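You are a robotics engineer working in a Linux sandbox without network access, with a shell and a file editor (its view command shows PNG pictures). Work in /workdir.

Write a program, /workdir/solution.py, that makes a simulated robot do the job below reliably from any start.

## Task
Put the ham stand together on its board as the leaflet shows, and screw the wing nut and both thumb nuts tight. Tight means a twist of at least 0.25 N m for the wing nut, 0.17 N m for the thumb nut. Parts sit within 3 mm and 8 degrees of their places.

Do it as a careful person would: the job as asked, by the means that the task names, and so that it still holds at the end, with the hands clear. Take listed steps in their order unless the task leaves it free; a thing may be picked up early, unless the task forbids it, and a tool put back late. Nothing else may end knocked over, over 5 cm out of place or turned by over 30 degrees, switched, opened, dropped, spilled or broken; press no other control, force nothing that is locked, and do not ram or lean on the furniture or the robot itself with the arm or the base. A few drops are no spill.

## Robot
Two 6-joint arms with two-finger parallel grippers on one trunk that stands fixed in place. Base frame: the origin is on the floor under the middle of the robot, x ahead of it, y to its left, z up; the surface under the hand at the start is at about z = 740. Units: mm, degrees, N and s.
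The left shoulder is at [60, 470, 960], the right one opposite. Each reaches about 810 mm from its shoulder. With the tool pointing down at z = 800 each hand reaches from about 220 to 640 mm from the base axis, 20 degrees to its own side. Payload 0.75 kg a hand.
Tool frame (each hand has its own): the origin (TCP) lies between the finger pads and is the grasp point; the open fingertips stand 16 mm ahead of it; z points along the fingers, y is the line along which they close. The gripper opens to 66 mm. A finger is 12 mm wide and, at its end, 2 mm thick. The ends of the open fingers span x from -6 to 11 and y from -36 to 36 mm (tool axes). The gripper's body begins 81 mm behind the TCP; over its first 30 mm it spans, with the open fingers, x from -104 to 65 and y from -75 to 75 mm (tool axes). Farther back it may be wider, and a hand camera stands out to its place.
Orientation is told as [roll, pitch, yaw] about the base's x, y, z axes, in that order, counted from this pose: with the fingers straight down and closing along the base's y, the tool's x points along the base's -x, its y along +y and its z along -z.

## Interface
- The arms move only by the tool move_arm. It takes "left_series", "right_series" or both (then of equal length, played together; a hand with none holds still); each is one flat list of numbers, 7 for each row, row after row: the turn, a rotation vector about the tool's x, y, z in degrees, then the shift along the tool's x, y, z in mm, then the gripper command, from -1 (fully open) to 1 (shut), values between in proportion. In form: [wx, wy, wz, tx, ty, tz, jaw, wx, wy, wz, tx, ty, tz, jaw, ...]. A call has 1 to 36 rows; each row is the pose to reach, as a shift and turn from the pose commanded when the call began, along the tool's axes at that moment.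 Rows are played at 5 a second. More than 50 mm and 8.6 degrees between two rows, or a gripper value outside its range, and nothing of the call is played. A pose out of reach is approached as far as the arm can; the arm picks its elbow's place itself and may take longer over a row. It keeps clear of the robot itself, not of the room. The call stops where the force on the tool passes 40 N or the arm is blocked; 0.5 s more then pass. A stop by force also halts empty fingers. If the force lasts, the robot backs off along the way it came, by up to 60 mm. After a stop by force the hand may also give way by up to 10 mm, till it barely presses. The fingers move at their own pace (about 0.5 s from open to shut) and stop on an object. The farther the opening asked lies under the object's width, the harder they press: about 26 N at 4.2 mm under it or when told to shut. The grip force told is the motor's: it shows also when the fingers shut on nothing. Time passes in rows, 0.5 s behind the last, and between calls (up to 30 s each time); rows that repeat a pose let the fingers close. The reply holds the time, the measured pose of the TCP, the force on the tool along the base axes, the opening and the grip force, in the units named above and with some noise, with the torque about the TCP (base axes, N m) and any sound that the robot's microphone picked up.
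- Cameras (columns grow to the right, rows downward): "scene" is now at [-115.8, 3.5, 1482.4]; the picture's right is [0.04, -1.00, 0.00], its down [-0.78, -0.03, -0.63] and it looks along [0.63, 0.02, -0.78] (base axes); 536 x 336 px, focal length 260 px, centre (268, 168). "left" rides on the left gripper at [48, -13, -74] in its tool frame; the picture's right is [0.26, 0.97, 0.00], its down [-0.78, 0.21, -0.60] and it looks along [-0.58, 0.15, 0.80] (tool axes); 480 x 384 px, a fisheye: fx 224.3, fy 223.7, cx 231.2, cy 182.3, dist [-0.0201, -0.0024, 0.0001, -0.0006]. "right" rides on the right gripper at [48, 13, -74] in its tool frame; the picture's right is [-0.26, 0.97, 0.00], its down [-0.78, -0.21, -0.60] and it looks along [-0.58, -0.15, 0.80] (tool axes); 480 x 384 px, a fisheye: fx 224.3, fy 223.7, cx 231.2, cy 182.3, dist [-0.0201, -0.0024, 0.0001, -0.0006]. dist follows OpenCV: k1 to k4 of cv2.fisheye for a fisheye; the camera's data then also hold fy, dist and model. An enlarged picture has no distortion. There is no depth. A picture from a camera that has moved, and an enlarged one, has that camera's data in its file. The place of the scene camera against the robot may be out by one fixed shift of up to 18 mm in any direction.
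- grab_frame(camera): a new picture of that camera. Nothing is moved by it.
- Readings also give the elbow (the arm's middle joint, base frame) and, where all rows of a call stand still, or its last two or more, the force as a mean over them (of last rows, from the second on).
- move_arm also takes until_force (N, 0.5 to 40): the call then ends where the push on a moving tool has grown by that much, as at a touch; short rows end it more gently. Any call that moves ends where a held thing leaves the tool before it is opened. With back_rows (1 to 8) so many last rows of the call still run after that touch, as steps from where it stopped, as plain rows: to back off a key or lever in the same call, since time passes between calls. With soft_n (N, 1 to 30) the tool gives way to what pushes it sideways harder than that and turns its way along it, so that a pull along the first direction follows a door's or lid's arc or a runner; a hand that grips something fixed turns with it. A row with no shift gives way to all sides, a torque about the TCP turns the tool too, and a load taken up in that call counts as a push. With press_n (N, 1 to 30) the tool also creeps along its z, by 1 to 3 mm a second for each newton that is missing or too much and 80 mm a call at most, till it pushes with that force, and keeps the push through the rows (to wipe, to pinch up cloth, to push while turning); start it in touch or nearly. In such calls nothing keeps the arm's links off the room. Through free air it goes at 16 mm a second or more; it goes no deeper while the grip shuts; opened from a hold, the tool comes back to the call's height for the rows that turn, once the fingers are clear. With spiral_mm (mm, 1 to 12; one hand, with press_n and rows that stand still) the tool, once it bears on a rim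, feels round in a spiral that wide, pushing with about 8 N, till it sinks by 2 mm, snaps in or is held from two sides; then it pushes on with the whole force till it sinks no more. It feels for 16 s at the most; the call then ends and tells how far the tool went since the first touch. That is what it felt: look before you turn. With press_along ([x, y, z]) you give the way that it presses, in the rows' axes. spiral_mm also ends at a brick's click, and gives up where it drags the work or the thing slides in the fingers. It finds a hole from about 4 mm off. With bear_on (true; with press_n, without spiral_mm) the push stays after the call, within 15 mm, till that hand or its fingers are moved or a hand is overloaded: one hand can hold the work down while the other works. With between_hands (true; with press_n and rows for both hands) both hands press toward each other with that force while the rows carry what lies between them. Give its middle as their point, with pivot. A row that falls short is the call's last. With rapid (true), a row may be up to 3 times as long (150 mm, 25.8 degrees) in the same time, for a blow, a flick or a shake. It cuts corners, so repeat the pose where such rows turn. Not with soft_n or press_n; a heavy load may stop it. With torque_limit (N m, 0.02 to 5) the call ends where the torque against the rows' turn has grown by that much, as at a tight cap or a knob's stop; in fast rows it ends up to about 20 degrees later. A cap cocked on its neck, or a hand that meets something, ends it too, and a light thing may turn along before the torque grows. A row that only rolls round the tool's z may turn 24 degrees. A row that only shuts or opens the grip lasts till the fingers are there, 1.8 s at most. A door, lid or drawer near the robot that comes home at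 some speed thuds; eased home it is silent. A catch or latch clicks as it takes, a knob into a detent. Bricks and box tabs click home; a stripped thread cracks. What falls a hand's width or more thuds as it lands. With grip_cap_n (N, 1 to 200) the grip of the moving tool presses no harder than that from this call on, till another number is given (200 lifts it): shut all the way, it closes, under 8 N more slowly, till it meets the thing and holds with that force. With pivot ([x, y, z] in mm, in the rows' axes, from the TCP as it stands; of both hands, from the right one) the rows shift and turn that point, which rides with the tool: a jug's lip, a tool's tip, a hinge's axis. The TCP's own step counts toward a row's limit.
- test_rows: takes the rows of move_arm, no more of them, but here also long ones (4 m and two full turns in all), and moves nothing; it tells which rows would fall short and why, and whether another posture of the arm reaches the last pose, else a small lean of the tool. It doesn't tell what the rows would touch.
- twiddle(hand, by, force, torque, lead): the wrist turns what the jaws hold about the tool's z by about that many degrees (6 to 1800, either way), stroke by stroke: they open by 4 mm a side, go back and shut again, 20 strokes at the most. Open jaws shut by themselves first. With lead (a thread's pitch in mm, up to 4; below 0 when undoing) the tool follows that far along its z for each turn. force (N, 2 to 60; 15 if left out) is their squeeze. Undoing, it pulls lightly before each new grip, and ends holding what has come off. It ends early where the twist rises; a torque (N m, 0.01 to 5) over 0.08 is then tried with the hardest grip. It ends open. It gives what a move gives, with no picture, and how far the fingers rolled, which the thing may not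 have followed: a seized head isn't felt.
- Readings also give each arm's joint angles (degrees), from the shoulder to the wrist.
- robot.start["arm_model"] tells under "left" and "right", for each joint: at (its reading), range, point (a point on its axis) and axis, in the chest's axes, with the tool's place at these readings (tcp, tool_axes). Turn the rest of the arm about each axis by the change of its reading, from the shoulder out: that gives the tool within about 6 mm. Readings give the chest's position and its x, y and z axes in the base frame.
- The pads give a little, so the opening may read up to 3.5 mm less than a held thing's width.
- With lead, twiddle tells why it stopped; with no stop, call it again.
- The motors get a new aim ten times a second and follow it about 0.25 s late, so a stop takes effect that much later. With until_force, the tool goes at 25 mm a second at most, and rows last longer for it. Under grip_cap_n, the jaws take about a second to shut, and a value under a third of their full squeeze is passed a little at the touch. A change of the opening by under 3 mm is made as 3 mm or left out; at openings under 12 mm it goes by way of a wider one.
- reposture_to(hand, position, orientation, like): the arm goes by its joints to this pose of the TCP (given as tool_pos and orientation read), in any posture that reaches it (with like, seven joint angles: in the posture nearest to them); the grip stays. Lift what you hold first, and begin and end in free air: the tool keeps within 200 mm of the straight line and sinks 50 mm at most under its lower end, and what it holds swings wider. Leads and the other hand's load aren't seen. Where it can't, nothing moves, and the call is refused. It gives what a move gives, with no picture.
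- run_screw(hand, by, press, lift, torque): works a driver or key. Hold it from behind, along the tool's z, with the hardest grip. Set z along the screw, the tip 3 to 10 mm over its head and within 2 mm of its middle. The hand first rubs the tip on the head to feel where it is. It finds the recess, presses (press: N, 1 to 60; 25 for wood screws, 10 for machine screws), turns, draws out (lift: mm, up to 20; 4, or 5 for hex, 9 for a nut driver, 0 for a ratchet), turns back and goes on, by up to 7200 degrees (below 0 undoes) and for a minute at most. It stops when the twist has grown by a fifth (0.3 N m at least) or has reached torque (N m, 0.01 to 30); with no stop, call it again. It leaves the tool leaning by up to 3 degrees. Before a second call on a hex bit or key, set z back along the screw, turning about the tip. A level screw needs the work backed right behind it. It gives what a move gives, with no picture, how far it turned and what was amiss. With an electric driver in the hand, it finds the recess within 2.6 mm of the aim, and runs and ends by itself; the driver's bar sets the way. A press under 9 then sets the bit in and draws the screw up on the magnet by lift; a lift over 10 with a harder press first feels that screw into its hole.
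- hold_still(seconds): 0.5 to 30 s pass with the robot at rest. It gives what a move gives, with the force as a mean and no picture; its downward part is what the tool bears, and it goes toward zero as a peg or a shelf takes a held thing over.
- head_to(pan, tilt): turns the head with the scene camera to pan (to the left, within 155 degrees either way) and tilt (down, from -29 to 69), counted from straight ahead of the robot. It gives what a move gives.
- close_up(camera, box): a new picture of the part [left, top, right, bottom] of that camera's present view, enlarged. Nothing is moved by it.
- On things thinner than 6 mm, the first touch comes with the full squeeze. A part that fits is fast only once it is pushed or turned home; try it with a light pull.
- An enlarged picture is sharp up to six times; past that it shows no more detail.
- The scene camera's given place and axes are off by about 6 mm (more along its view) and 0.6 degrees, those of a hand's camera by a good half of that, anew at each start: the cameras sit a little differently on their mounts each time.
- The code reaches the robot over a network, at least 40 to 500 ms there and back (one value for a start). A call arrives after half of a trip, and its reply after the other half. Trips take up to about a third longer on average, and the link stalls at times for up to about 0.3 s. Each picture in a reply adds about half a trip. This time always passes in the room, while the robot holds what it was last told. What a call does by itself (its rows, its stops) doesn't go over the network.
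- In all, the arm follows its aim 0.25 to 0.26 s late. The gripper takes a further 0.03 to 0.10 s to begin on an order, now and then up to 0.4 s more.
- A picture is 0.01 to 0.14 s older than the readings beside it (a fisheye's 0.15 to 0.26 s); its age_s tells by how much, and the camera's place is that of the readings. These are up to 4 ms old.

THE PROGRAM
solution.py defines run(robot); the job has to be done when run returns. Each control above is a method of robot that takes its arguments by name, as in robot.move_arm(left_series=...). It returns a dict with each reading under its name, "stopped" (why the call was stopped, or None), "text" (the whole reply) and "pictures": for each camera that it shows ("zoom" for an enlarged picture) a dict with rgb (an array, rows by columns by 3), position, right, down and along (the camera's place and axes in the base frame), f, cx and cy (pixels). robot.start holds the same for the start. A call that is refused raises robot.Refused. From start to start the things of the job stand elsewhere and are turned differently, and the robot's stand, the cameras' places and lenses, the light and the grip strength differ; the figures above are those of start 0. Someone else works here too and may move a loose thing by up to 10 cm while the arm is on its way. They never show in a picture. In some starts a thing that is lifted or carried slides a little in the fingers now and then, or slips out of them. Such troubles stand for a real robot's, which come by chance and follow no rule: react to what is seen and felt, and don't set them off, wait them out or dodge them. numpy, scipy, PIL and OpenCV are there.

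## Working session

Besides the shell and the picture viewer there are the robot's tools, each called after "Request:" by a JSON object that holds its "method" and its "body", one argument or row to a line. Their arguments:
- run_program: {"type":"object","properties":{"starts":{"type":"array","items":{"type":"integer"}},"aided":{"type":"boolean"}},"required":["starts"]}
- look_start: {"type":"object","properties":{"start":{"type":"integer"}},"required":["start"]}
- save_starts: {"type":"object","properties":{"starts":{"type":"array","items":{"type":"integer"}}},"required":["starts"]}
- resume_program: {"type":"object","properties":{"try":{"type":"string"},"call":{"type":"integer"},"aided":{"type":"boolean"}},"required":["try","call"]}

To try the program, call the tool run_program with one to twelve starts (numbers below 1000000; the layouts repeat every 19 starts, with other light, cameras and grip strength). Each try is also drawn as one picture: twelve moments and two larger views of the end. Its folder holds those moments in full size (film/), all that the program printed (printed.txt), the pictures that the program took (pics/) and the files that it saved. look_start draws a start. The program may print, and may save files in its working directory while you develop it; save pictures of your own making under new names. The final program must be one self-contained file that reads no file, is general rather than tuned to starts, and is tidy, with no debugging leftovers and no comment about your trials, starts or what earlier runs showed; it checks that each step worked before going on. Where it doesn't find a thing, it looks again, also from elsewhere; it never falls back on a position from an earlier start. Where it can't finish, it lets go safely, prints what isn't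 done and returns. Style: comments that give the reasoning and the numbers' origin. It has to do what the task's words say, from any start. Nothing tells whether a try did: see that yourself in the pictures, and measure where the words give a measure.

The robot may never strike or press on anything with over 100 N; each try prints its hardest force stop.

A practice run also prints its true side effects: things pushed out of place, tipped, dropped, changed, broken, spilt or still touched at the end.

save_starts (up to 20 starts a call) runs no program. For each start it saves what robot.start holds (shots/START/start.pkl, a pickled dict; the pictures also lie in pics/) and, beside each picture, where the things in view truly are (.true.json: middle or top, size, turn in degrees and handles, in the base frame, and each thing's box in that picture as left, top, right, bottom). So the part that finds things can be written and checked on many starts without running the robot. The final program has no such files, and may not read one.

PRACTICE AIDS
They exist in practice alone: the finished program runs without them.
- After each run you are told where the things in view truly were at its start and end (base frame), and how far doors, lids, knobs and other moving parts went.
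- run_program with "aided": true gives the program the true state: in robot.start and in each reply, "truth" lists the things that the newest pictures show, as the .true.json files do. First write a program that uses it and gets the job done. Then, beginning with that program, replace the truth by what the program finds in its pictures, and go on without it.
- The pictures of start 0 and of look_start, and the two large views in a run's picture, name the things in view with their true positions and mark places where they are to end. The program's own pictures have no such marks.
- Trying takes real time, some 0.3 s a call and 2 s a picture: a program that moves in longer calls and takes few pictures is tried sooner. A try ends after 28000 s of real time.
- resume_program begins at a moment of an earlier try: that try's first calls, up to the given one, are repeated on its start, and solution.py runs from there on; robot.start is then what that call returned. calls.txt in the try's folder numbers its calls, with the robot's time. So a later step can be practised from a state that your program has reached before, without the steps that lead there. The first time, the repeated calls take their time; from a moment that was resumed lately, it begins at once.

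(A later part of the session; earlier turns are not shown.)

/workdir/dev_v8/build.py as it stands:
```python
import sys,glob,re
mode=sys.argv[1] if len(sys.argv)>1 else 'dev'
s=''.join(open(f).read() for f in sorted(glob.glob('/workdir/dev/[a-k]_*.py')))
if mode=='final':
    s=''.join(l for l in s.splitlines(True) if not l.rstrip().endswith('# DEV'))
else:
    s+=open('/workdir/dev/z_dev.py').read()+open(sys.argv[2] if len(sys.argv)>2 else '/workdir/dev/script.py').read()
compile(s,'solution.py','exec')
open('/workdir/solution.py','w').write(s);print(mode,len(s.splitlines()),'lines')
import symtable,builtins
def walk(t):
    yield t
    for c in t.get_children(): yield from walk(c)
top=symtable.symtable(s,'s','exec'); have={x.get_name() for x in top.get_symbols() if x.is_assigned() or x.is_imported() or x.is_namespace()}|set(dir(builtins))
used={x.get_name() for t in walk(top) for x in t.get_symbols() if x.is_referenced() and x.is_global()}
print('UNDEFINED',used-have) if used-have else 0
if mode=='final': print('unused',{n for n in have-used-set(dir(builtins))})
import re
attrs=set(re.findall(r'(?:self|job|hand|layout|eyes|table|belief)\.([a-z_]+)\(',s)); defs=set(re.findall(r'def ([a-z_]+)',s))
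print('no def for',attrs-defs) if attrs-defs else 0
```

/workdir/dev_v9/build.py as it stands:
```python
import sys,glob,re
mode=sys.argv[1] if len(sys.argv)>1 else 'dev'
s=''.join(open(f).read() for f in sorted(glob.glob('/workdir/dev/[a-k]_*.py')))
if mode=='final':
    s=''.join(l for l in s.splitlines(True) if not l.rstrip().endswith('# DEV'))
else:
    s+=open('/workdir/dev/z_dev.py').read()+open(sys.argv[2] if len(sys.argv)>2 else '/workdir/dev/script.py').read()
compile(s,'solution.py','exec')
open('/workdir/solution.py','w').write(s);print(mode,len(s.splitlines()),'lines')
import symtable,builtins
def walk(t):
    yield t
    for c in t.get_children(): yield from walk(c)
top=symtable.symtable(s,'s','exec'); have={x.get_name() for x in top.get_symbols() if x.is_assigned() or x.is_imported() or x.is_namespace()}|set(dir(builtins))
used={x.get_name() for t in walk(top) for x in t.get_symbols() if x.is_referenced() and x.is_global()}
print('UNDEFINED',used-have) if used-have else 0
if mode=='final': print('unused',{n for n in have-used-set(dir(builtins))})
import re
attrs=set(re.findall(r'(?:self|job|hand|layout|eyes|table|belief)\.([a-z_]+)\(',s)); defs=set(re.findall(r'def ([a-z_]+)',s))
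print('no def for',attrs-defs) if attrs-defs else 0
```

```bash
cd /workdir/dev; cat c_vision.py; cat z_dev.py; cat script.py; cat t8.py
```

```text
# ---------------------------------------------------------------------------
# Belief: one Gaussian over small corrections to all poses (a Kalman filter).
# Cameras, arms and parts are all off by more than the holes allow; what counts
# is their relative pose, which the shared covariance keeps exact.
# ---------------------------------------------------------------------------
class Belief:
    def __init__(self):
        self.cov = np.zeros((0, 0))
        self.members = []

    def enrol(self, member, sigma):
        first = len(self.cov)
        self.cov = np.pad(self.cov, (0, len(sigma)))
        member.belief, member.at = self, np.arange(first, len(self.cov))
        self.cov[member.at, member.at] = np.square(sigma)
        self.members.append(member)

    def save(self):
        return [m.value for m in self.members], self.cov.copy()

    def restore(self, saved, change=None):
        self.cov = saved[1].copy()
        for member, value in zip(self.members, saved[0]):
            member.value = value
            if change is not None:
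                member.nudge(change[member.at])

    def fade(self, at, keep, sigma):
        """These states keep only a share of what was known and gain fresh doubt."""
        scale = np.ones(len(self.cov))
        scale[at] = keep
        self.cov *= np.outer(scale, scale)
        self.cov[at, at] += np.square(sigma)

    def measure(self, rows, misses, sigma):
        """A linear measurement: rows @ correction should equal misses."""
        gain = self.cov @ rows.T @ np.linalg.inv(rows @ self.cov @ rows.T + np.diag(np.square(sigma)))
        self.restore(self.save(), gain @ misses)
        self.cov = self.cov - gain @ rows @ self.cov


class Frame:
    """A pose in the belief, given in its parent's axes (no parent: the base)."""
    veil = -0.25    # if it has a shape, that hides just what it covers

    def __init__(self, belief, value, sigma, parent=None):
        self.value, self.parent = value, parent
        belief.enrol(self, sigma)

    def nudge(self, d):
        self.value = self.value @ pose(d[:3], rot(d[3:]))

    @property
    def T(self):
        return self.parent.T @ self.value if self.parent else self.value

    def jacobian(self):
        """The frame's small motion in the base frame for each state."""
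        J = self.parent.jacobian() if self.parent else np.zeros((6, len(self.belief.cov)))
        J[:, self.at] += adjoint(self.T)
        return J

    def loosen(self, sigma, about=None):
        """Add doubt along the frame's own axes, or those of a pose in its parent."""
        A = np.eye(6) if about is None else adjoint(inv(self.value) @ about)
        self.belief.cov[np.ix_(self.at, self.at)] += A * np.square(sigma) @ A.T

    def doubt(self, other, point):
        """The largest standard deviation of a point of this frame against another frame."""
        J = motion_of(point) @ (self.jacobian() - other.jacobian())
        return np.sqrt(max(0.0, np.linalg.eigvalsh(J @ self.belief.cov @ J.T)[-1]))

    def put(self, T, sigma, parent=None):
        """Forget the old pose: the frame is about at T in this parent."""
        self.value, self.parent = T, parent
        self.belief.fade(self.at, 0.0, sigma)

    def turn(self, yaw):
        """Turn the frame's own axes about z."""
        self.value = self.value @ flat(yaw=yaw)
        A = np.eye(len(self.belief.cov))
        A[np.ix_(self.at, self.at)] = adjoint(flat(yaw=-yaw))
        self.belief.cov = A @ self.belief.cov @ A.T

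    def ride(self, parent):
        """Stay where it is, but go with another parent from now on."""
        T, J = self.T, self.jacobian()
        self.value, self.parent = (inv(parent.T) @ T if parent else T), parent
        A = np.eye(len(self.belief.cov))
        A[self.at] = adjoint(inv(T)) @ (J - parent.jacobian() if parent else J)
        self.belief.cov = A @ self.belief.cov @ A.T


# ---------------------------------------------------------------------------
# Pictures, and fitting the shapes' edges to them
# ---------------------------------------------------------------------------
BINS = 8            # edge directions told apart in the coarse search
HALF_EDGE = 0.035   # brightness step per pixel, relative, that counts as half an edge
STRAIN_COST = 0.003 # a fit three standard deviations off the belief has to match 3 % more edges


def camera_pose(picture):
    R = np.c_[picture["right"], picture["down"], picture["along"]]
    return pose(picture["position"], Rotation.from_matrix(R).as_matrix())


class View:
    """A picture with its lens and the Frame of the camera that took it."""

    def __init__(self, picture, camera):
        self.camera = camera
        self.f = np.array([picture["f"], picture.get("fy", picture["f"])])
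        self.centre = np.array([picture["cx"], picture["cy"]]) - 0.5
        self.fisheye = picture["dist"] if picture.get("model") == "fisheye" else None
        self.rgb = cv2.GaussianBlur(picture["rgb"].astype(np.float32), (0, 0), 0.8)
        self.size = np.array(self.rgb.shape[1::-1])
        self.responses = {}

    def pixels(self, points):
        """Points in the camera's axes to columns and rows."""
        xy, z = points[..., :2], points[..., 2:]
        if self.fisheye is None:
            return self.centre + self.f * xy / np.maximum(z, 1.0)
        r = norm(xy)[..., None] + 1e-9
        angle = np.minimum(np.arctan2(r, z), 1.5)
        bent = angle * (1 + sum(k * angle ** (2 * i + 2) for i, k in enumerate(self.fisheye)))
        return self.centre + self.f * bent * xy / r

    def project(self, points):
        return self.pixels(carry(inv(self.camera.T), points))

    def contains(self, uv, margin=4):
        inside = ((uv > margin) & (uv < self.size - 1 - margin)).all(-1)
        if self.fisheye is not None:    # the lens's circle ends at about one radian
            inside &= norm((uv - self.centre) / self.f) < 0.98
        return inside

    def colour(self, uv):
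        grid = uv.reshape(len(uv), -1, 2).astype(np.float32)
        found = cv2.remap(self.rgb, grid, None, cv2.INTER_LINEAR, borderMode=cv2.BORDER_REPLICATE)
        return found.reshape(*uv.shape[:-1], 3)

    def response(self, reach):
        """For each direction, how well an edge shows within reach pixels, 0 to 1."""
        if 0 not in self.responses:
            gx, gy = (cv2.Sobel(self.rgb, cv2.CV_32F, *d, scale=1 / 8) for d in ((1, 0), (0, 1)))
            xx, yy, xy = (cv2.blur((a * b).sum(2), (3, 3)) for a, b in ((gx, gx), (gy, gy), (gx, gy)))
            step = np.sqrt(np.hypot(xx - yy, 2 * xy)) / (self.rgb.mean(2) + 25)
            angle = 0.5 * np.arctan2(2 * xy, xx - yy)
            self.responses[0] = np.array([
                step ** 2 / (step ** 2 + (1.5 * HALF_EDGE) ** 2) * np.cos(angle - np.float32(b * np.pi / BINS)) ** 8
                for b in range(BINS)])
        if reach not in self.responses:
            disc = cv2.getStructuringElement(cv2.MORPH_ELLIPSE, (2 * reach + 1,) * 2)
            self.responses[reach] = np.array([
                cv2.blur(cv2.dilate(r, disc), (reach | 1,) * 2) for r in self.responses[0]])
        return self.responses[reach]

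    def score(self, uv, normals, reach):
        """The edge response under points (..., n, 2), for each point."""
        bins = np.round(np.arctan2(normals[:, 1], normals[:, 0]) * BINS / np.pi).astype(int) % BINS
        u, v = np.moveaxis(np.clip(np.round(uv), 0, self.size - 1).astype(int), -1, 0)
        return self.response(reach)[bins, v, u]

    def crossings(self, uv, normals, reach):
        """Edges met along each normal: their offsets and their strengths, 0 to 1."""
        t = np.arange(-reach - 2, reach + 3)
        along = normals[:, None, ::-1] * (1, -1)
        line = uv[:, None] + t[:, None] * normals[:, None]
        profile = sum(self.colour(line + s * along) for s in (-1.5, 0, 1.5)) / 3
        slope = norm(profile[:, 2:] - profile[:, :-2]) / 2
        a, b, c = slope[:, :-2], slope[:, 1:-1], slope[:, 2:]
        peak = (b > a) & (b >= c)
        offset = t[2:-2] + np.where(peak, 0.5 * (a - c) / np.minimum(a - 2 * b + c, -1e-6), 0)
        step = b / (profile[:, 2:-2].mean(2) + 25)
        return offset, peak * step ** 3 / (step ** 3 + HALF_EDGE ** 3)


class Sighting:
    """The edge points of one thing that one view should show."""

    def __init__(self, view, thing, blockers):
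        self.view, self.thing = view, thing
        eye = view.camera.T[:3, 3]
        own_eye = carry(inv(thing.T), eye)
        per_mm = view.f[0] / norm(own_eye - np.vstack(thing.shape.corners).mean(0))
        points, tangents, slack = thing.shape.edges(own_eye, max(0.7, 6 / per_mm))
        shown = np.flatnonzero(view.contains(view.project(carry(thing.T, points))))
        for other in blockers:
            to_other = inv(other.T)
            grown = -0.25 if other is thing else other.veil
            shown = shown[~other.shape.hides(carry(to_other, eye), carry(to_other @ thing.T, points[shown]), grown)]
        self.points, self.tangents = points[shown], tangents[shown]
        self.noise = np.hypot(0.4, slack[shown] * per_mm)
        self.matched = np.zeros(len(shown))

    def linearise(self):
        """Pixels, edge normals, and how the pixels go with the states."""
        T, camera = self.thing.T, self.view.camera.T
        world = carry(T, self.points)
        seen = carry(inv(camera), world)
        self.uv = self.view.pixels(seen)
        by_shift = np.stack([(self.view.pixels(seen + 0.01 * axis) - self.uv) / 0.01 for axis in camera[:3, :3]], 2)
        along = np.einsum("nij,nj->ni", by_shift, self.tangents @ T[:3, :3].T)
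        self.normals = along[:, ::-1] * (1, -1) / (norm(along)[:, None] + 1e-9)
        self.by_twist = np.concatenate([by_shift, np.cross(world[:, None], by_shift)], 2)
        self.twist = self.thing.jacobian() - self.view.camera.jacobian()


def exposure(view, thing, blockers):
    """The share of a thing's edges that these blockers leave in sight."""
    return len(Sighting(view, thing, blockers + [thing]).points) / max(1, len(Sighting(view, thing, [thing]).points))


def search_edges(belief, sightings, share, beam=40):
    """Coarse to fine, try corrections along the belief's most doubtful directions, out to this share
    of its doubt. Returns the few best that differ, and by how many pixels the belief may be off."""
    scale = np.sqrt(abs(np.diag(belief.cov))) + 1e-6
    values, vectors = np.linalg.eigh(belief.cov / np.outer(scale, scale))
    root = share * scale[:, None] * vectors * np.sqrt(np.maximum(values, 0))
    some = [slice(None, None, max(1, len(s.uv) // 120)) for s in sightings]
    flows = [s.by_twist[k] @ (s.twist @ root) for s, k in zip(sightings, some)]
    stack = np.concatenate(flows).reshape(-1, len(root))
    _, size, modes = np.linalg.svd(stack, full_matrices=False)
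    size = size[:6] / np.sqrt(len(stack) / 2)       # pixels per standard deviation
    count = max(1, int((size > 1.0).sum()))
    size, modes = size[:count], modes[:count]
    flows = [(f @ modes.T).astype(np.float32) for f in flows]

    def axes(reach, limit):
        steps = [np.arange(-n, n + 1) for n in np.minimum(np.round(3.3 * size / (1.5 * reach)), limit)]
        return [s * 1.5 * reach / px for s, px in zip(steps, size)]

    reach = 2
    while np.prod([len(a) for a in axes(reach, 99)]) > 8000:
        reach *= 2
    tried = np.array(list(itertools.product(*axes(reach, 99))), np.float32)
    while True:
        total = sum(s.view.score(s.uv[k] + np.tensordot(tried, f, (1, 2)), s.normals[k], reach).sum(1)
                    for s, k, f in zip(sightings, some, flows))
        merit = total / (len(stack) / 2) - STRAIN_COST * (tried ** 2).sum(1)
        tried = tried[np.argsort(-merit)[:beam]]
        if reach == 1:
            break
        reach //= 2
        around = np.array(list(itertools.product(*axes(reach, 1))), np.float32)
        tried = np.unique((tried[:, None] + around).reshape(-1, count).round(4), axis=0)
    chosen = []
    for trial in tried:
        if len(chosen) < 3 and all(norm((trial - other) * size) > 3 for other in chosen):
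            chosen.append(trial)
    return [root @ modes.T @ trial for trial in chosen], size[0]


def draw_to_edges(belief, prior, change, sight):
    """From a first guess at the prior's correction, draw the edge points to the picture's edges,
    ever more choosily. Returns the correction, the doubt left, the sightings, and the strain."""
    eye = np.eye(len(change))
    for k, blur in enumerate((4, 3, 2.2, 1.6, 1.2, 0.9, 0.6, 0.5, 0.5)):
        belief.restore(prior, change)
        if k in (0, 4):
            sightings = sight()
        information, pull = 0 * eye, 0 * change
        for s in sightings:
            s.linearise()
            width = np.hypot(s.noise, blur)[:, None]
            offset, strength = s.view.crossings(s.uv, s.normals, int(min(14, 3 * width.max())))
            match = strength * np.exp(-0.5 * (offset / width) ** 2)
            total = match.sum(1) + 1e-9
            miss = (match * offset).sum(1) / total
            # Neighbouring points share their errors, so many count no more than 40.
            weight = total / (total + 0.3) / width[:, 0] ** 2 * min(1.0, 40 / len(miss))
            rows = np.einsum("ni,nij->nj", s.normals, s.by_twist)
            information += s.twist.T @ (rows.T * weight) @ rows @ s.twist
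            pull += s.twist.T @ (rows.T @ (weight * miss))
            s.matched = np.minimum(1.0, 1.5 * match.max(1))
        posterior = np.linalg.solve(eye + prior[1] @ information, prior[1])
        pull += information @ change
        change = posterior @ pull
    strain = change @ (pull - information @ change)     # in the prior's standard deviations, squared
    return change, (posterior + posterior.T) / 2, sightings, strain


def fit_edges(belief, views, things, blockers):
    """Update the belief from views. Returns the support: the share of the edge points at which the
    pictures show an edge. A fit gains nothing by hiding most of the points that were expected.
    Edges side by side can hold a fit one edge off, so while the doubt is large the search is repeated."""
    def sight():
        found = [s for s in (Sighting(v, t, blockers) for v in views for t in things) if len(s.points) >= 8]
        for s in found:
            s.linearise()
        return found

    prior = belief.save()
    expected = max(18, 0.7 * sum(len(s.points) for s in sight()))
    best, support, about, doubt = -np.inf, 0.0, np.zeros(len(prior[1])), prior[1]
    STATE.sightings = []  # DEV
    for share in (1.0, 0.4, 0.15):
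        belief.restore(prior, about)
        sightings = sight()
        guesses, pixels = search_edges(belief, sightings, share) if sightings else ([], 0)
        for guess in [about + guess for guess in guesses]:
            change, posterior, sightings, strain = draw_to_edges(belief, prior, guess, sight)
            matched = sum(s.matched.sum() for s in sightings) / max(expected, sum(len(s.points) for s in sightings))
            if matched - STRAIN_COST * strain > best + 0.01:
                best, support, about, doubt = matched - STRAIN_COST * strain, matched, change, posterior
                STATE.sightings = sightings  # DEV
        if pixels < 6 or best > 0.85:
            break
    belief.restore(prior, about)
    belief.cov = doubt
    return support


# ======================= development harness (not in the final program) =======================
import pickle, time, traceback, glob, os, types
np.set_printoptions(precision=2, suppress=True, linewidth=200)
STATE = types.SimpleNamespace(calls=0, time=0.0, n=0, t0=time.time(), robot=None, reply=None, base=0, tape=None)


LIMIT = 3


def wrap(angle, period=2 * np.pi):
    return (angle + period / 2) % period - period / 2


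def note(*args, level=1):
    text = " ".join(f"{a:.2f}" if isinstance(a, (float, np.floating)) else str(a) for a in args)
    with open("log.txt", "a") as f:
        f.write(f"{STATE.calls:4d} {STATE.time:6.1f} {time.time() - STATE.t0:5.0f} {'  ' * level}{text}\n")
    if level == 0:
        print(text)


def record(eyes, views, things, sightings, support, was, before):
    if not views:
        return
    STATE.n += 1
    ims, sources = [], []
    for view in views:
        source = next((h.side for h in eyes.hands if h.camera is view.camera), "scene")
        im = np.clip(view.rgb, 0, 255).astype(np.uint8)[..., ::-1].copy()
        im = cv2.resize(im, None, fx=1.5, fy=1.5, interpolation=cv2.INTER_CUBIC)
        for s in sightings:
            if s.view is view:
                s.linearise()
                for (u, v), k in zip(s.uv, s.matched):
                    cv2.circle(im, (int(((u + .5) * 1.5 - .5) * 16), int(((v + .5) * 1.5 - .5) * 16)), 16, (255, 255, 0) if k > .5 else (255, 0, 255), -1, cv2.LINE_AA, 4)
        cv2.putText(im, f"{STATE.n} {source} {things[0].name} {support:.2f}", (5, 20), 0, .7, (255, 255, 255), 2)
        ims.append(im); sources.append(source)
    h = max(i.shape[0] for i in ims)
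    cv2.imwrite(f"v{STATE.n:03d}.jpg", np.hstack([np.pad(i, ((0, h - i.shape[0]), (0, 0), (0, 0))) for i in ims]), [cv2.IMWRITE_JPEG_QUALITY, 85])
    after = eyes.belief.save()
    rel = lambda: [inv(views[0].camera.T) @ t.T for t in things]
    b = rel(); eyes.belief.restore(before); a = rel(); eyes.belief.restore(after)
    note(f"v{STATE.n}", "+".join(sources), f"{support:.2f}", " ".join(f"{s.thing.name}:{len(s.points)}:{s.matched.mean():.2f}" for s in sightings),
         "moved", np.array(gap(a[0], b[0])), level=3)


class Logged:
    def __init__(self, robot):
        self._robot, self.start, self.Refused = robot, robot.start, robot.Refused

    def __getattr__(self, name):
        def call(**kw):
            r = getattr(self._robot, name)(**kw)
            STATE.calls += 1
            if STATE.tape is not None:
                keep = dict(r)
                keep["pictures"] = {k: dict(p, rgb=cv2.imencode(".png", p["rgb"])[1]) for k, p in (r.get("pictures") or {}).items()} if name in ("close_up", "grab_frame") else {}
                pickle.dump((name, kw, keep), STATE.tape); STATE.tape.flush()
            if "time" in r:
                STATE.time, STATE.reply = r["time"], r
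            if r.get("truth"):
                STATE.truth = r["truth"]
            if r.get("stopped"):
                note("STOPPED", name, r["stopped"])
            return r
        return call


def _globals():
    g = {}
    for k, v in globals().items():
        if isinstance(v, (type, Kind)) and (not k.startswith("_") or k == "_Job") and (isinstance(v, Kind) or v.__module__ == _Job.__module__):
            g[k.lstrip("_")] = v
            if isinstance(v, Kind):
                g[k + ".shape"] = v.shape
    return g


def checkpoint(name, obj):
    ids = {id(v): k for k, v in _globals().items()}

    class P(pickle.Pickler):
        def persistent_id(self, o):
            return "robot" if isinstance(o, Logged) else ids.get(id(o))

        def reducer_override(self, o):
            if type(o).__name__ in ids.values() and not isinstance(o, type):
                d = dict(o.__dict__)
                if isinstance(o, View):
                    d["responses"], d["rgb"] = {}, None
                return object.__new__, (type(o),), d
            return NotImplemented
    with open(f"ck_{name}.pkl", "wb") as f:
        P(f).dump((STATE.calls, obj))
    note("checkpoint", name, STATE.calls)


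def restore(path, robot):
    g = _globals()

    class U(pickle.Unpickler):
        def persistent_load(self, k):
            return robot if k == "robot" else g[k]
    STATE.calls, obj = U(open(path, "rb")).load()
    return obj


def truth(job):
    """True poses of the parts in the board's axes (aided runs)."""
    r = job.robot.grab_frame(camera="scene")
    ts = r.get("truth") or []
    b = next((t for t in ts if "board" in t["name"]), None)
    if b:
        B = flat(*b["centre"][:2], TABLE_Z, b["yaw"] * DEG)
        note("TRUTH board", b["centre"], b["yaw"])
        for t in ts:
            p = carry(inv(B), t["centre"])
            if t is not b and abs(p[1]) < 75 and abs(p[0]) < 220:
                note("TRUTH", t["name"], p.round(1), round(wrap(t.get("yaw", 0) - b["yaw"], 180), 1), {k: v for k, v in t.items() if k not in ("name", "centre", "yaw", "box", "size", "top")})


_run, _Job = run, Job


def progress(job):
    n = len(job.stand), job.slack, job.oriented
    if n != getattr(STATE, "seen", None):
        STATE.seen = n
        truth(job); checkpoint(f"s{len(job.stand)}{'a' if job.slack else ''}", job)


def run(robot):
    robot = STATE.robot = Logged(robot)
    try:
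        script(robot)
    except Exception:
        note(traceback.format_exc()); print(' | '.join(l.strip() for l in traceback.format_exc().splitlines() if 'File' in l or ':' in l)[-400:])
    note("end", STATE.calls, "calls", STATE.time, "s", round(time.time() - STATE.t0), "real", level=0)


def resumed(robot, name):
    """The checkpoint of that name whose readings match the robot's."""
    best = None
    for path in glob.glob(f"/workdir/runs/{name}"):
        job = restore(path, robot)
        d = sum(norm(h.reading[:3, 3] - robot.start[h.side + "_tool_pos"]) for h in job.hands)
        if best is None or d < best[0]: best = d, path
    note("resumed", best)
    STATE.job = restore(best[1], robot)
    return STATE.job


def tape(robot):
    STATE.tape = open("tape.pkl", "wb")
    pickle.dump(dict(robot.start), STATE.tape)


def script(robot):
    _run(robot)
import json,pickle,sys,glob,time
for m in 'a_geom b_shapes c_vision d_table'.split(): exec(open(f'dev/{m}.py').read())
np.set_printoptions(precision=2,suppress=True,linewidth=160)
def survey_data(n): return pickle.load(open(glob.glob(f'runs/01[01]_start{n}/log.pkl')[0],'rb'))
truths={}
for n in range(19):
    for f in glob.glob(f'shots/{n}/**/*.true.json',recursive=True):
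        for t in json.load(open(f))['things']: truths.setdefault(n,[]).append(t)
for n in map(int,sys.argv[1:]):
    pics,truth,*_=survey_data(n+19);DEBUG=[]
    b=Belief();P=stitch(pics[0],pics[1:]);cam=Frame(b,camera_pose(P),spread(12,12,.6,.6));v=View(P,cam);tb=Table(b);t0=time.time();out=[]
    tints=tb.tints(v)
    for th in tb.things:
        DEBUG.clear();ok=tb.find(v,th,tints)
        c=[t for t in truth+truths[n] if t['name'].endswith(th.name)]
        t=min(c,key=lambda t:norm(np.array(t['centre'][:2])-th.T[:2,3]))
        e=th.T[:2,3]-t['centre'][:2];off=e if th is tb.things[0] else off;e=e-off;dy=np.degrees(wrap(yaw_of(th.T)-t['yaw']*DEG,th.kind.period)) if th.kind.period else 0
        wrong=[d[1] for d in DEBUG if norm(d[5][:2]-th.T[:2,3])>12]
        out.append(f"{th.name[:5]}:{max([d[1] for d in DEBUG]+[0]):.2f}/{max(wrong+[0]):.2f}"+(f'(t{tilt_of(th.T)/DEG:.0f})' if tilt_of(th.T)>.03 else '')+('' if ok and norm(e)<14 and abs(dy)<5 else f'!!{e}{dy:.0f}'))
    print(n,f'{time.time()-t0:.0f}s',*out,flush=True)
```

```bash
cd /workdir; python3 dev/build.py dev dev/s_tape.py; tail -15 solution.py; cat dev/t21.py; cat dev/x3.py | head -30
```

```text
dev 2776 lines
def tape(robot):
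    STATE.tape = open("tape.pkl", "wb")
    pickle.dump(dict(robot.start), STATE.tape)


def script(robot):
    import resource
    global progress
    old = progress

    def progress(job):
        old(job)
    tape(robot)
    _run(robot)
# replay tapes: belief after the survey + list of hand pictures
from off import *
import time
def load(path):
    f=open(path,'rb'); start=pickle.load(f); calls=[]
    while True:
        try: calls.append(pickle.load(f))
        except EOFError: break
    for n,kw,r in calls:
        for p in r['pictures'].values(): p['rgb']=cv2.imdecode(p['rgb'],1)
    return start,calls
class Mock:
    class Refused(Exception): pass
    def __init__(s,start,calls): s.start,s.calls,s.k=start,calls,0
    def __getattr__(s,name):
        if name.startswith('__'): raise AttributeError(name)
        def call(**kw):
            while s.calls[s.k][0]!=name: s.k+=1
            s.k+=1; return s.calls[s.k-1][2]
        return call
if __name__=='__main__':
  prog.record=lambda *a:None
  for s in sys.argv[1:]:
    start,calls=load(f'/workdir/runs/031_start{s}/tape.pkl')
    m=Mock(start,calls); job=Job(m); job.park=lambda h:None
    job.take_stock(); del job.park
    pics=[(kw['camera'],r['pictures']['zoom'],kw['box']) for n,kw,r in calls[m.k:] if n=='close_up' and kw['camera']!='scene']
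    widths=[]
    w={'left':66,'right':66}
    for n,kw,r in calls[m.k:]:
        if 'left_grip_width' in r: w={k:r[k+'_grip_width'] for k in w}
        if n=='close_up' and kw['camera']!='scene': widths.append(w[kw['camera']])
    job.robot=job.eyes.robot=None
    for h in job.hands: h.robot=None
    os.makedirs('/tmp/tp',exist_ok=True); os.chdir('/tmp/tp')
    checkpoint(f't{s}',(job,pics,widths)); print(s,len(pics),job.table.board.T[:3,3])


def script(robot):
    tape(robot)
    job = Job(robot)
    job.get_bearings()
    truth(job)
    board = job.table.board
    for hand in job.hands:
        for x, distance, bearing in ((-110, 240, 0), (-60, 300, -35), (-60, 300, 35), (-10, 280, 0), (90, 240, 0)):
            point = carry(board.T, (x, 0, BOARD_TOP))
            goal = vantage(job.room(hand), point, distance, bearing)
            if goal is not None:
                job.travel(hand, goal)
                job.eyes.zoom(hand, point, 200)
        job.park(hand)
    if abs(robot.start["left_tool_pos"][0] * 10 % 3) < 1.5:
        hand = job.hands[1]
        for y in (-240, -120):
            for yaw, skew in ((90, 0), (-90, 0), (0, 0), (160, 0), (90, 10), (45, 0)):
                for z in (760, 770):
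                    rows = [pose((x, y, z), rot((0, skew * DEG, 0)) @ rot(UP * yaw * DEG) @ DOWN) for x in range(300, 185, -5)]
                    r = robot.test_rows(right_series=hand.series(rows))
                    note("probe", y, yaw, skew, z, r["text"][:330].replace("\n", " "))
```

Request:
{"method": "run_program", "body": {
  "starts": [147,166,185,150],
  "aided": true
}}

```text
start 147: the program ran to its end; ended at 1596 s after 898 calls; force stops 0; side effects: none; picture: runs/043_start147/film.png
truly, at the start (base frame, mm): ham stand board middle [433.0, -58.0, 844.0], turned 78.0 degrees; hip cradle middle [556.0, -454.0, 759.0], turned -80.0 degrees; drip dish middle [463.0, 235.0, 756.0], turned -90.0 degrees; dark upright middle [447.0, 394.0, 822.0], turned -146.0 degrees; stand arm middle [368.0, 320.0, 756.0], turned -90.0 degrees; hoof yoke middle [427.0, -351.0, 800.0], turned -91.0 degrees; clamp bar middle [334.0, -375.0, 752.0], turned -91.0 degrees; wing nut middle [468.0, 305.0, 756.0], turned -90.0 degrees; thumb nut middle [391.0, -485.0, 752.0], turned 35.0 degrees; thumb nut middle [339.0, -515.0, 752.0], turned -91.0 degrees; upright tray middle [418.0, 310.0, 746.0], turned -90.0 degrees; yoke tray middle [402.0, -426.0, 753.0], turned -91.0 degrees; ham stand leaflet middle [738.0, -60.0, 873.0], turned -90.0 degrees
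truly, at the end (base frame, mm): ham stand board middle [421.0, -44.0, 844.0], turned 56.0 degrees; hip cradle middle [505.0, 80.0, 789.0], turned 56.0 degrees; drip dish middle [417.0, -53.0, 780.0], turned 175.0 degrees; dark upright middle [329.0, -181.0, 846.0], turned -124.0 degrees; stand arm middle [338.0, -169.0, 920.0], turned 56.0 degrees; hoof yoke middle [376.0, -110.0, 964.0], turned -125.0 degrees; clamp bar middle [377.0, -110.0, 998.0], turned -35.0 degrees; wing nut middle [330.0, -181.0, 940.0], turned 143.0 degrees; thumb nut middle [347.0, -89.0, 1010.0], turned -122.0 degrees; thumb nut middle [406.0, -131.0, 1010.0], turned 153.0 degrees; bundle of envelopes middle [260.0, 800.0, 807.0], turned 80.0 degrees; yoke tray middle [400.0, -426.0, 753.0], turned -90.0 degrees; snake plant middle [490.0, 830.0, 1050.0], turned 0.0 degrees
truly, parts that move: right hall console drawer slides from 0 (shut) to 125 (open) mm: 0 at the start, 0 to 0 on the way, 0 at the end
Trouble: stopped in row 15 (left hand): the held thing left the tool; the commanded pose is now the measured one
The wing nut is down after 5.7 turns, and took a twist of 0.38 N m.
The thumb nut is down after 5.6 turns, and took a twist of 0.26 N m.
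The thumb nut is down after 5.6 turns, and took a twist of 0.26 N m.
The ham stand is put together and its nuts are tight.
end 898 calls 1592.20 s 3419 real

start 166: the program ran to its end; ended at 1664 s after 898 calls; force stops 0; side effects: none; picture: runs/043_start166/film.png
truly, at the start (base frame, mm): ham stand board middle [433.0, -58.0, 844.0], turned 78.0 degrees; hip cradle middle [556.0, -454.0, 759.0], turned -80.0 degrees; drip dish middle [463.0, 235.0, 756.0], turned -90.0 degrees; dark upright middle [447.0, 394.0, 822.0], turned -146.0 degrees; stand arm middle [368.0, 320.0, 756.0], turned -90.0 degrees; hoof yoke middle [427.0, -351.0, 800.0], turned -91.0 degrees; clamp bar middle [334.0, -375.0, 752.0], turned -91.0 degrees; wing nut middle [468.0, 305.0, 756.0], turned -90.0 degrees; thumb nut middle [391.0, -485.0, 752.0], turned 35.0 degrees; thumb nut middle [339.0, -515.0, 752.0], turned -91.0 degrees; yoke tray middle [402.0, -426.0, 753.0], turned -91.0 degrees; upright tray middle [418.0, 310.0, 746.0], turned -90.0 degrees; ham stand leaflet middle [738.0, -60.0, 873.0], turned -90.0 degrees
truly, at the end (base frame, mm): ham stand board middle [429.0, -53.0, 844.0], turned 57.0 degrees; hip cradle middle [511.0, 73.0, 789.0], turned -123.0 degrees; drip dish middle [425.0, -62.0, 780.0], turned 147.0 degrees; dark upright middle [340.0, -192.0, 846.0], turned -123.0 degrees; stand arm middle [349.0, -179.0, 920.0], turned 57.0 degrees; hoof yoke middle [387.0, -120.0, 964.0], turned -125.0 degrees; clamp bar middle [387.0, -121.0, 998.0], turned -35.0 degrees; wing nut middle [339.0, -192.0, 940.0], turned -39.0 degrees; thumb nut middle [417.0, -141.0, 1010.0], turned 8.0 degrees; thumb nut middle [358.0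, -100.0, 1010.0], turned 89.0 degrees; bundle of envelopes middle [260.0, 800.0, 807.0], turned 80.0 degrees; yoke tray middle [400.0, -426.0, 753.0], turned -90.0 degrees; snake plant middle [490.0, 830.0, 1050.0], turned 0.0 degrees; right hall console drawer middle [346.0, 770.0, 712.0], slid to 0.0 (shut 0.0, open 125.0)
truly, parts that move: right hall console drawer slides from 0 (shut) to 125 (open) mm: 0 at the start, 0 to 0 on the way, 0 at the end
The wing nut is down after 5.7 turns, and took a twist of 0.38 N m.
Trouble: the thumb nut is out of sight
The thumb nut is down after 5.6 turns, and took a twist of 0.26 N m.
Trouble: stopped in row 11 (right hand): the held thing left the tool; the commanded pose is now the measured one
The thumb nut is down after 5.6 turns, and took a twist of 0.26 N m.
The ham stand is put together and its nuts are tight.
end 898 calls 1658.50 s 3541 real

start 185: the program ran to its end; ended at 1807 s after 843 calls; force stops 0; side effects: none; picture: runs/043_start185/film.png
truly, at the start (base frame, mm): ham stand board middle [433.0, -58.0, 844.0], turned 78.0 degrees; hip cradle middle [556.0, -454.0, 759.0], turned -80.0 degrees; drip dish middle [463.0, 235.0, 756.0], turned -90.0 degrees; dark upright middle [447.0, 394.0, 822.0], turned -146.0 degrees; stand arm middle [368.0, 320.0, 756.0], turned -90.0 degrees; hoof yoke middle [428.0, -351.0, 800.0], turned -91.0 degrees; clamp bar middle [334.0, -375.0, 752.0], turned -91.0 degrees; wing nut middle [468.0, 305.0, 756.0], turned -90.0 degrees; thumb nut middle [391.0, -484.0, 752.0], turned 35.0 degrees; thumb nut middle [339.0, -515.0, 752.0], turned -91.0 degrees; upright tray middle [418.0, 310.0, 746.0], turned -90.0 degrees; yoke tray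 middle [402.0, -426.0, 753.0], turned -91.0 degrees; ham stand leaflet middle [738.0, -60.0, 873.0], turned -90.0 degrees
truly, at the end (base frame, mm): ham stand board middle [421.0, -44.0, 844.0], turned 56.0 degrees; hip cradle middle [505.0, 81.0, 789.0], turned 56.0 degrees; drip dish middle [417.0, -52.0, 780.0], turned 175.0 degrees; dark upright middle [328.0, -180.0, 846.0], turned -124.0 degrees; stand arm middle [337.0, -167.0, 920.0], turned 56.0 degrees; hoof yoke middle [376.0, -109.0, 964.0], turned -125.0 degrees; clamp bar middle [376.0, -108.0, 998.0], turned 145.0 degrees; wing nut middle [328.0, -180.0, 940.0], turned 142.0 degrees; thumb nut middle [347.0, -88.0, 1010.0], turned -155.0 degrees; thumb nut middle [405.0, -130.0, 1010.0], turned 162.0 degrees; bundle of envelopes middle [260.0, 800.0, 807.0], turned 80.0 degrees; yoke tray middle [399.0, -426.0, 753.0], turned -90.0 degrees; snake plant middle [490.0, 830.0, 1050.0], turned 0.0 degrees
truly, parts that move: right hall console drawer slides from 0 (shut) to 125 (open) mm: 0 at the start, 0 to 0 on the way, 0 at the end
Trouble: the cradle is out of sight
Trouble: no hand can take the arm to its place
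The wing nut is down after 5.7 turns, and took a twist of 0.38 N m.
The thumb nut is down after 5.5 turns, and took a twist of 0.26 N m.
The thumb nut is down after 5.8 turns, and took a twist of 0.26 N m.
The ham stand is put together and its nuts are tight.
end 843 calls 1800.40 s 3779 real

start 150: the program ran to its end; ended at 1683 s after 848 calls; force stops 0; side effects: none; picture: runs/043_start150/film.png
truly, at the start (base frame, mm): ham stand board middle [472.0, -66.0, 844.0], turned -92.0 degrees; hip cradle middle [422.0, -443.0, 765.0], turned 2.0 degrees; drip dish middle [423.0, 229.0, 756.0], turned -93.0 degrees; dark upright middle [439.0, 357.0, 822.0], turned -173.0 degrees; stand arm middle [332.0, 318.0, 756.0], turned -93.0 degrees; hoof yoke middle [443.0, -355.0, 800.0], turned -90.0 degrees; clamp bar middle [275.0, -381.0, 746.0], turned -84.0 degrees; wing nut middle [431.0, 298.0, 756.0], turned -93.0 degrees; thumb nut middle [549.0, -376.0, 746.0], turned -22.0 degrees; thumb nut middle [450.0, -533.0, 752.0], turned -116.0 degrees; upright tray middle [382.0, 306.0, 746.0], turned -93.0 degrees; yoke tray middle [418.0, -430.0, 753.0], turned -90.0 degrees; ham stand leaflet middle [699.0, -60.0, 873.0], turned -88.0 degrees
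truly, at the end (base frame, mm): ham stand board middle [300.0, -37.0, 844.0], turned -91.0 degrees; hip cradle middle [297.0, -186.0, 789.0], turned 89.0 degrees; drip dish middle [302.0, -27.0, 780.0], turned 87.0 degrees; dark upright middle [304.0, 129.0, 846.0], turned -91.0 degrees; stand arm middle [304.0, 114.0, 920.0], turned -91.0 degrees; hoof yoke middle [304.0, 44.0, 964.0], turned 87.0 degrees; clamp bar middle [303.0, 44.0, 998.0], turned 177.0 degrees; wing nut middle [304.0, 128.0, 940.0], turned -141.0 degrees; thumb nut middle [268.0, 46.0, 1010.0], turned -48.0 degrees; thumb nut middle [339.0, 42.0, 1010.0], turned 157.0 degrees; bundle of envelopes middle [260.0, 800.0, 807.0], turned 80.0 degrees; yoke tray middle [417.0, -430.0, 753.0], turned -90.0 degrees; snake plant middle [490.0, 830.0, 1050.0], turned 0.0 degrees; right hall console drawer middle [346.0, 770.0, 712.0], slid to 0.0 (shut 0.0, open 125.0)
truly, parts that move: right hall console drawer slides from 0 (shut) to 125 (open) mm: 0 at the start, 0 to 0 on the way, 0 at the end
The wing nut is down after 5.7 turns, and took a twist of 0.38 N m.
Trouble: the thumb nut is out of sight
The thumb nut is down after 5.9 turns, and took a twist of 0.26 N m.
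The thumb nut is down after 5.6 turns, and took a twist of 0.26 N m.
The ham stand is put together and its nuts are tight.
end 848 calls 1677.40 s 3573 real
```

```bash
cd /workdir; for s in 147 150; do grep " rss " runs/043_start$s/log.txt | awk '{printf "%s:%s/%s ", $1,$5,$6} END{print ""}'; done; for s in 147 166 185 150; do echo == $s; grep -E "entered (thumb|clamp)|fitted (yoke|clamp|thumb)|tight thumb|twist|report (yoke|clamp)" runs/043_start$s/log.txt | cut -c1-170; done
```

```text
50:386/167 96:386/179 105:386/179 114:386/179 124:386/179 151:386/179 152:386/179 165:386/179 195:386/185 196:386/185 206:412/254 215:412/172 225:412/186 253:412/158 254:412/158 264:412/158 296:412/172 306:412/183 316:412/183 343:412/183 344:412/183 355:412/183 364:412/183 375:412/193 418:412/189 522:449/213 534:449/159 565:449/159 566:449/159 577:449/159 604:449/170 605:449/170 614:449/170 641:449/192 746:449/204 756:449/204 778:449/152 878:449/198 
54:421/172 99:421/181 108:421/181 130:421/176 131:421/176 141:421/176 161:421/176 162:421/176 171:421/193 194:421/144 195:421/144 205:421/156 231:421/171 232:421/171 242:421/171 267:421/183 358:464/187 370:464/187 378:464/187 389:464/188 398:464/198 431:464/166 439:464/203 452:464/168 461:464/150 471:464/153 499:464/176 500:464/176 509:464/176 536:464/176 537:464/176 549:464/236 576:464/149 679:464/201 689:464/167 711:464/196 816:464/168 
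== 147
 564  953.8  1883   fitted yoke [-0.34  0.13  0.11] [ 0.06  0.76 -1.34]
 589  998.6  1966     entered clamp bar [-0.3  -0.25 17.26] of 24 3.10
 603 1009.8  2006   fitted clamp bar [ 0.05 -0.3  -0.11] [-1.03 -0.15  0.03]
 629 1059.7  2099     entered thumb nut [0.38 0.5  6.19] of 12 4.20
 640 1074.2  2156   fitted thumb nut [-0.77  1.08  7.41] [   0.21   -0.22 -178.63]
 745 1285.5  2676   tight thumb nut True 5.59 [-0.01 -0.04  2.21] yoke -3.92
 766 1337.8  2767     entered thumb nut [ 0.62 -0.56  6.09] of 12 4.10
 777 1351.9  2818   fitted thumb nut [-0.13 -0.59  6.78] [   0.3     2.04 -179.84]
 877 1561.0  3358   tight thumb nut True 5.65 [0.04 0.13 2.45] yoke -4.75
 878 1561.0  3360   twist -4.39
 890 1584.1  3398   twist -1.61
 897 1592.2  3417   report yoke 0.85 [-0.   -0.04  0.08] 2.18
 898 1592.2  3419   report clamp bar 0.81 [-0.68 -0.09  0.04] 0.38
== 166
 516  909.4  1786   fitted yoke [-0.22 -0.47  0.06] [-0.25  0.3  -2.08]
 540  956.5  1868     entered clamp bar [-0.08 -0.02 17.34] of 24 2.80
 553  969.4  1902   fitted clamp bar [-0.09  0.43  0.15] [-0.    0.2  -0.27]
 592 1032.2  2024     entered thumb nut [0.2  0.75 6.72] of 12 4.80
 603 1046.9  2068   fitted thumb nut [0.3  0.51 6.35] [   0.71   -1.79 -179.81]
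 708 1279.3  2640   tight thumb nut True 5.65 [-0.   -0.03  2.09] yoke -4.52
 757 1367.4  2804     entered thumb nut [-0.4  -0.53  6.66] of 12 3.80
 768 1382.5  2864   fitted thumb nut [-0.18 -0.47  6.74] [   0.48    2.42 -179.94]
 866 1606.9  3443   tight thumb nut True 5.55 [0.14 0.09 2.38] yoke -4.98
 867 1606.9  3446   twist -5.46
 879 1632.7  3487   twist -2.01
 897 1658.5  3538   report yoke 0.79 [ 0.57 -0.47  0.17] 1.69
 898 1658.5  3541   report clamp bar 0.87 [-0.15  0.56 -0.05] 0.55
== 185
 524 1063.5  2021   fitted yoke [ 0.2   0.47 -0.18] [ 0.14  0.23 -2.43]
 547 1116.0  2109     entered clamp bar [-0.34 -1.02 16.95] of 24 2.70
 561 1132.0  2156   fitted clamp bar [ 0.04 -1.    0.3 ] [-1.93  0.48 -0.19]
 584 1184.5  2254     entered thumb nut [-0.56  0.58  7.98] of 12 5.00
 595 1201.2  2313   fitted thumb nut [0.16 0.23 6.91] [   1.39   -1.99 -178.29]
 697 1443.1  2901   tight thumb nut True 5.54 [-0.   -0.03  1.91] yoke -3.80
 722 1511.2  3028     entered thumb nut [ 0.35 -0.75  6.86] of 12 4.80
 733 1528.1  3094   fitted thumb nut [-0.19 -0.2   6.58] [  0.42  -2.59 179.88]
 822 1765.0  3702   tight thumb nut True 5.80 [0.15 0.14 1.89] yoke -4.03
 823 1765.0  3707   twist -3.93
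 835 1792.0  3753   twist -1.01
 842 1800.4  3776   report yoke 0.84 [ 0.06 -0.08  0.12] 1.37
 843 1800.4  3779   report clamp bar 0.80 [ 0.18 -0.64  0.03] 0.65
== 150
 498  966.1  1868   fitted yoke [ 0.16 -0.65  0.06] [-0.35 -0.01  1.45]
 521 1011.6  1952     entered clamp bar [-0.07 -0.7  15.44] of 24 3.90
 535 1023.7  1995   fitted clamp bar [-0.62  0.27 -0.49] [ 2.94 -0.4   0.53]
 564 1083.7  2097     entered thumb nut [-0.22 -0.64  6.96] of 12 2.80
 575 1097.9  2153   fitted thumb nut [ 0.19 -0.2   5.79] [  -1.31    0.88 -179.86]
 678 1327.9  2735   tight thumb nut True 5.88 [-0.04  0.08  1.99] yoke -4.45
 699 1374.5  2821     entered thumb nut [-0.43  0.28  7.41] of 12 3.90
 710 1389.3  2875   fitted thumb nut [ 0.07 -0.03  5.62] [   1.35   -1.21 -179.68]
 815 1622.8  3475   tight thumb nut True 5.63 [ 0.08 -0.06  2.03] yoke -4.47
 816 1622.8  3479   twist -3.81
 828 1651.2  3518   twist -2.29
 847 1677.4  3571   report yoke 0.88 [-0.2   0.77  0.1 ] 2.42
 848 1677.4  3573   report clamp bar 0.82 [-0.79 -0.25  0.02] 0.34
```

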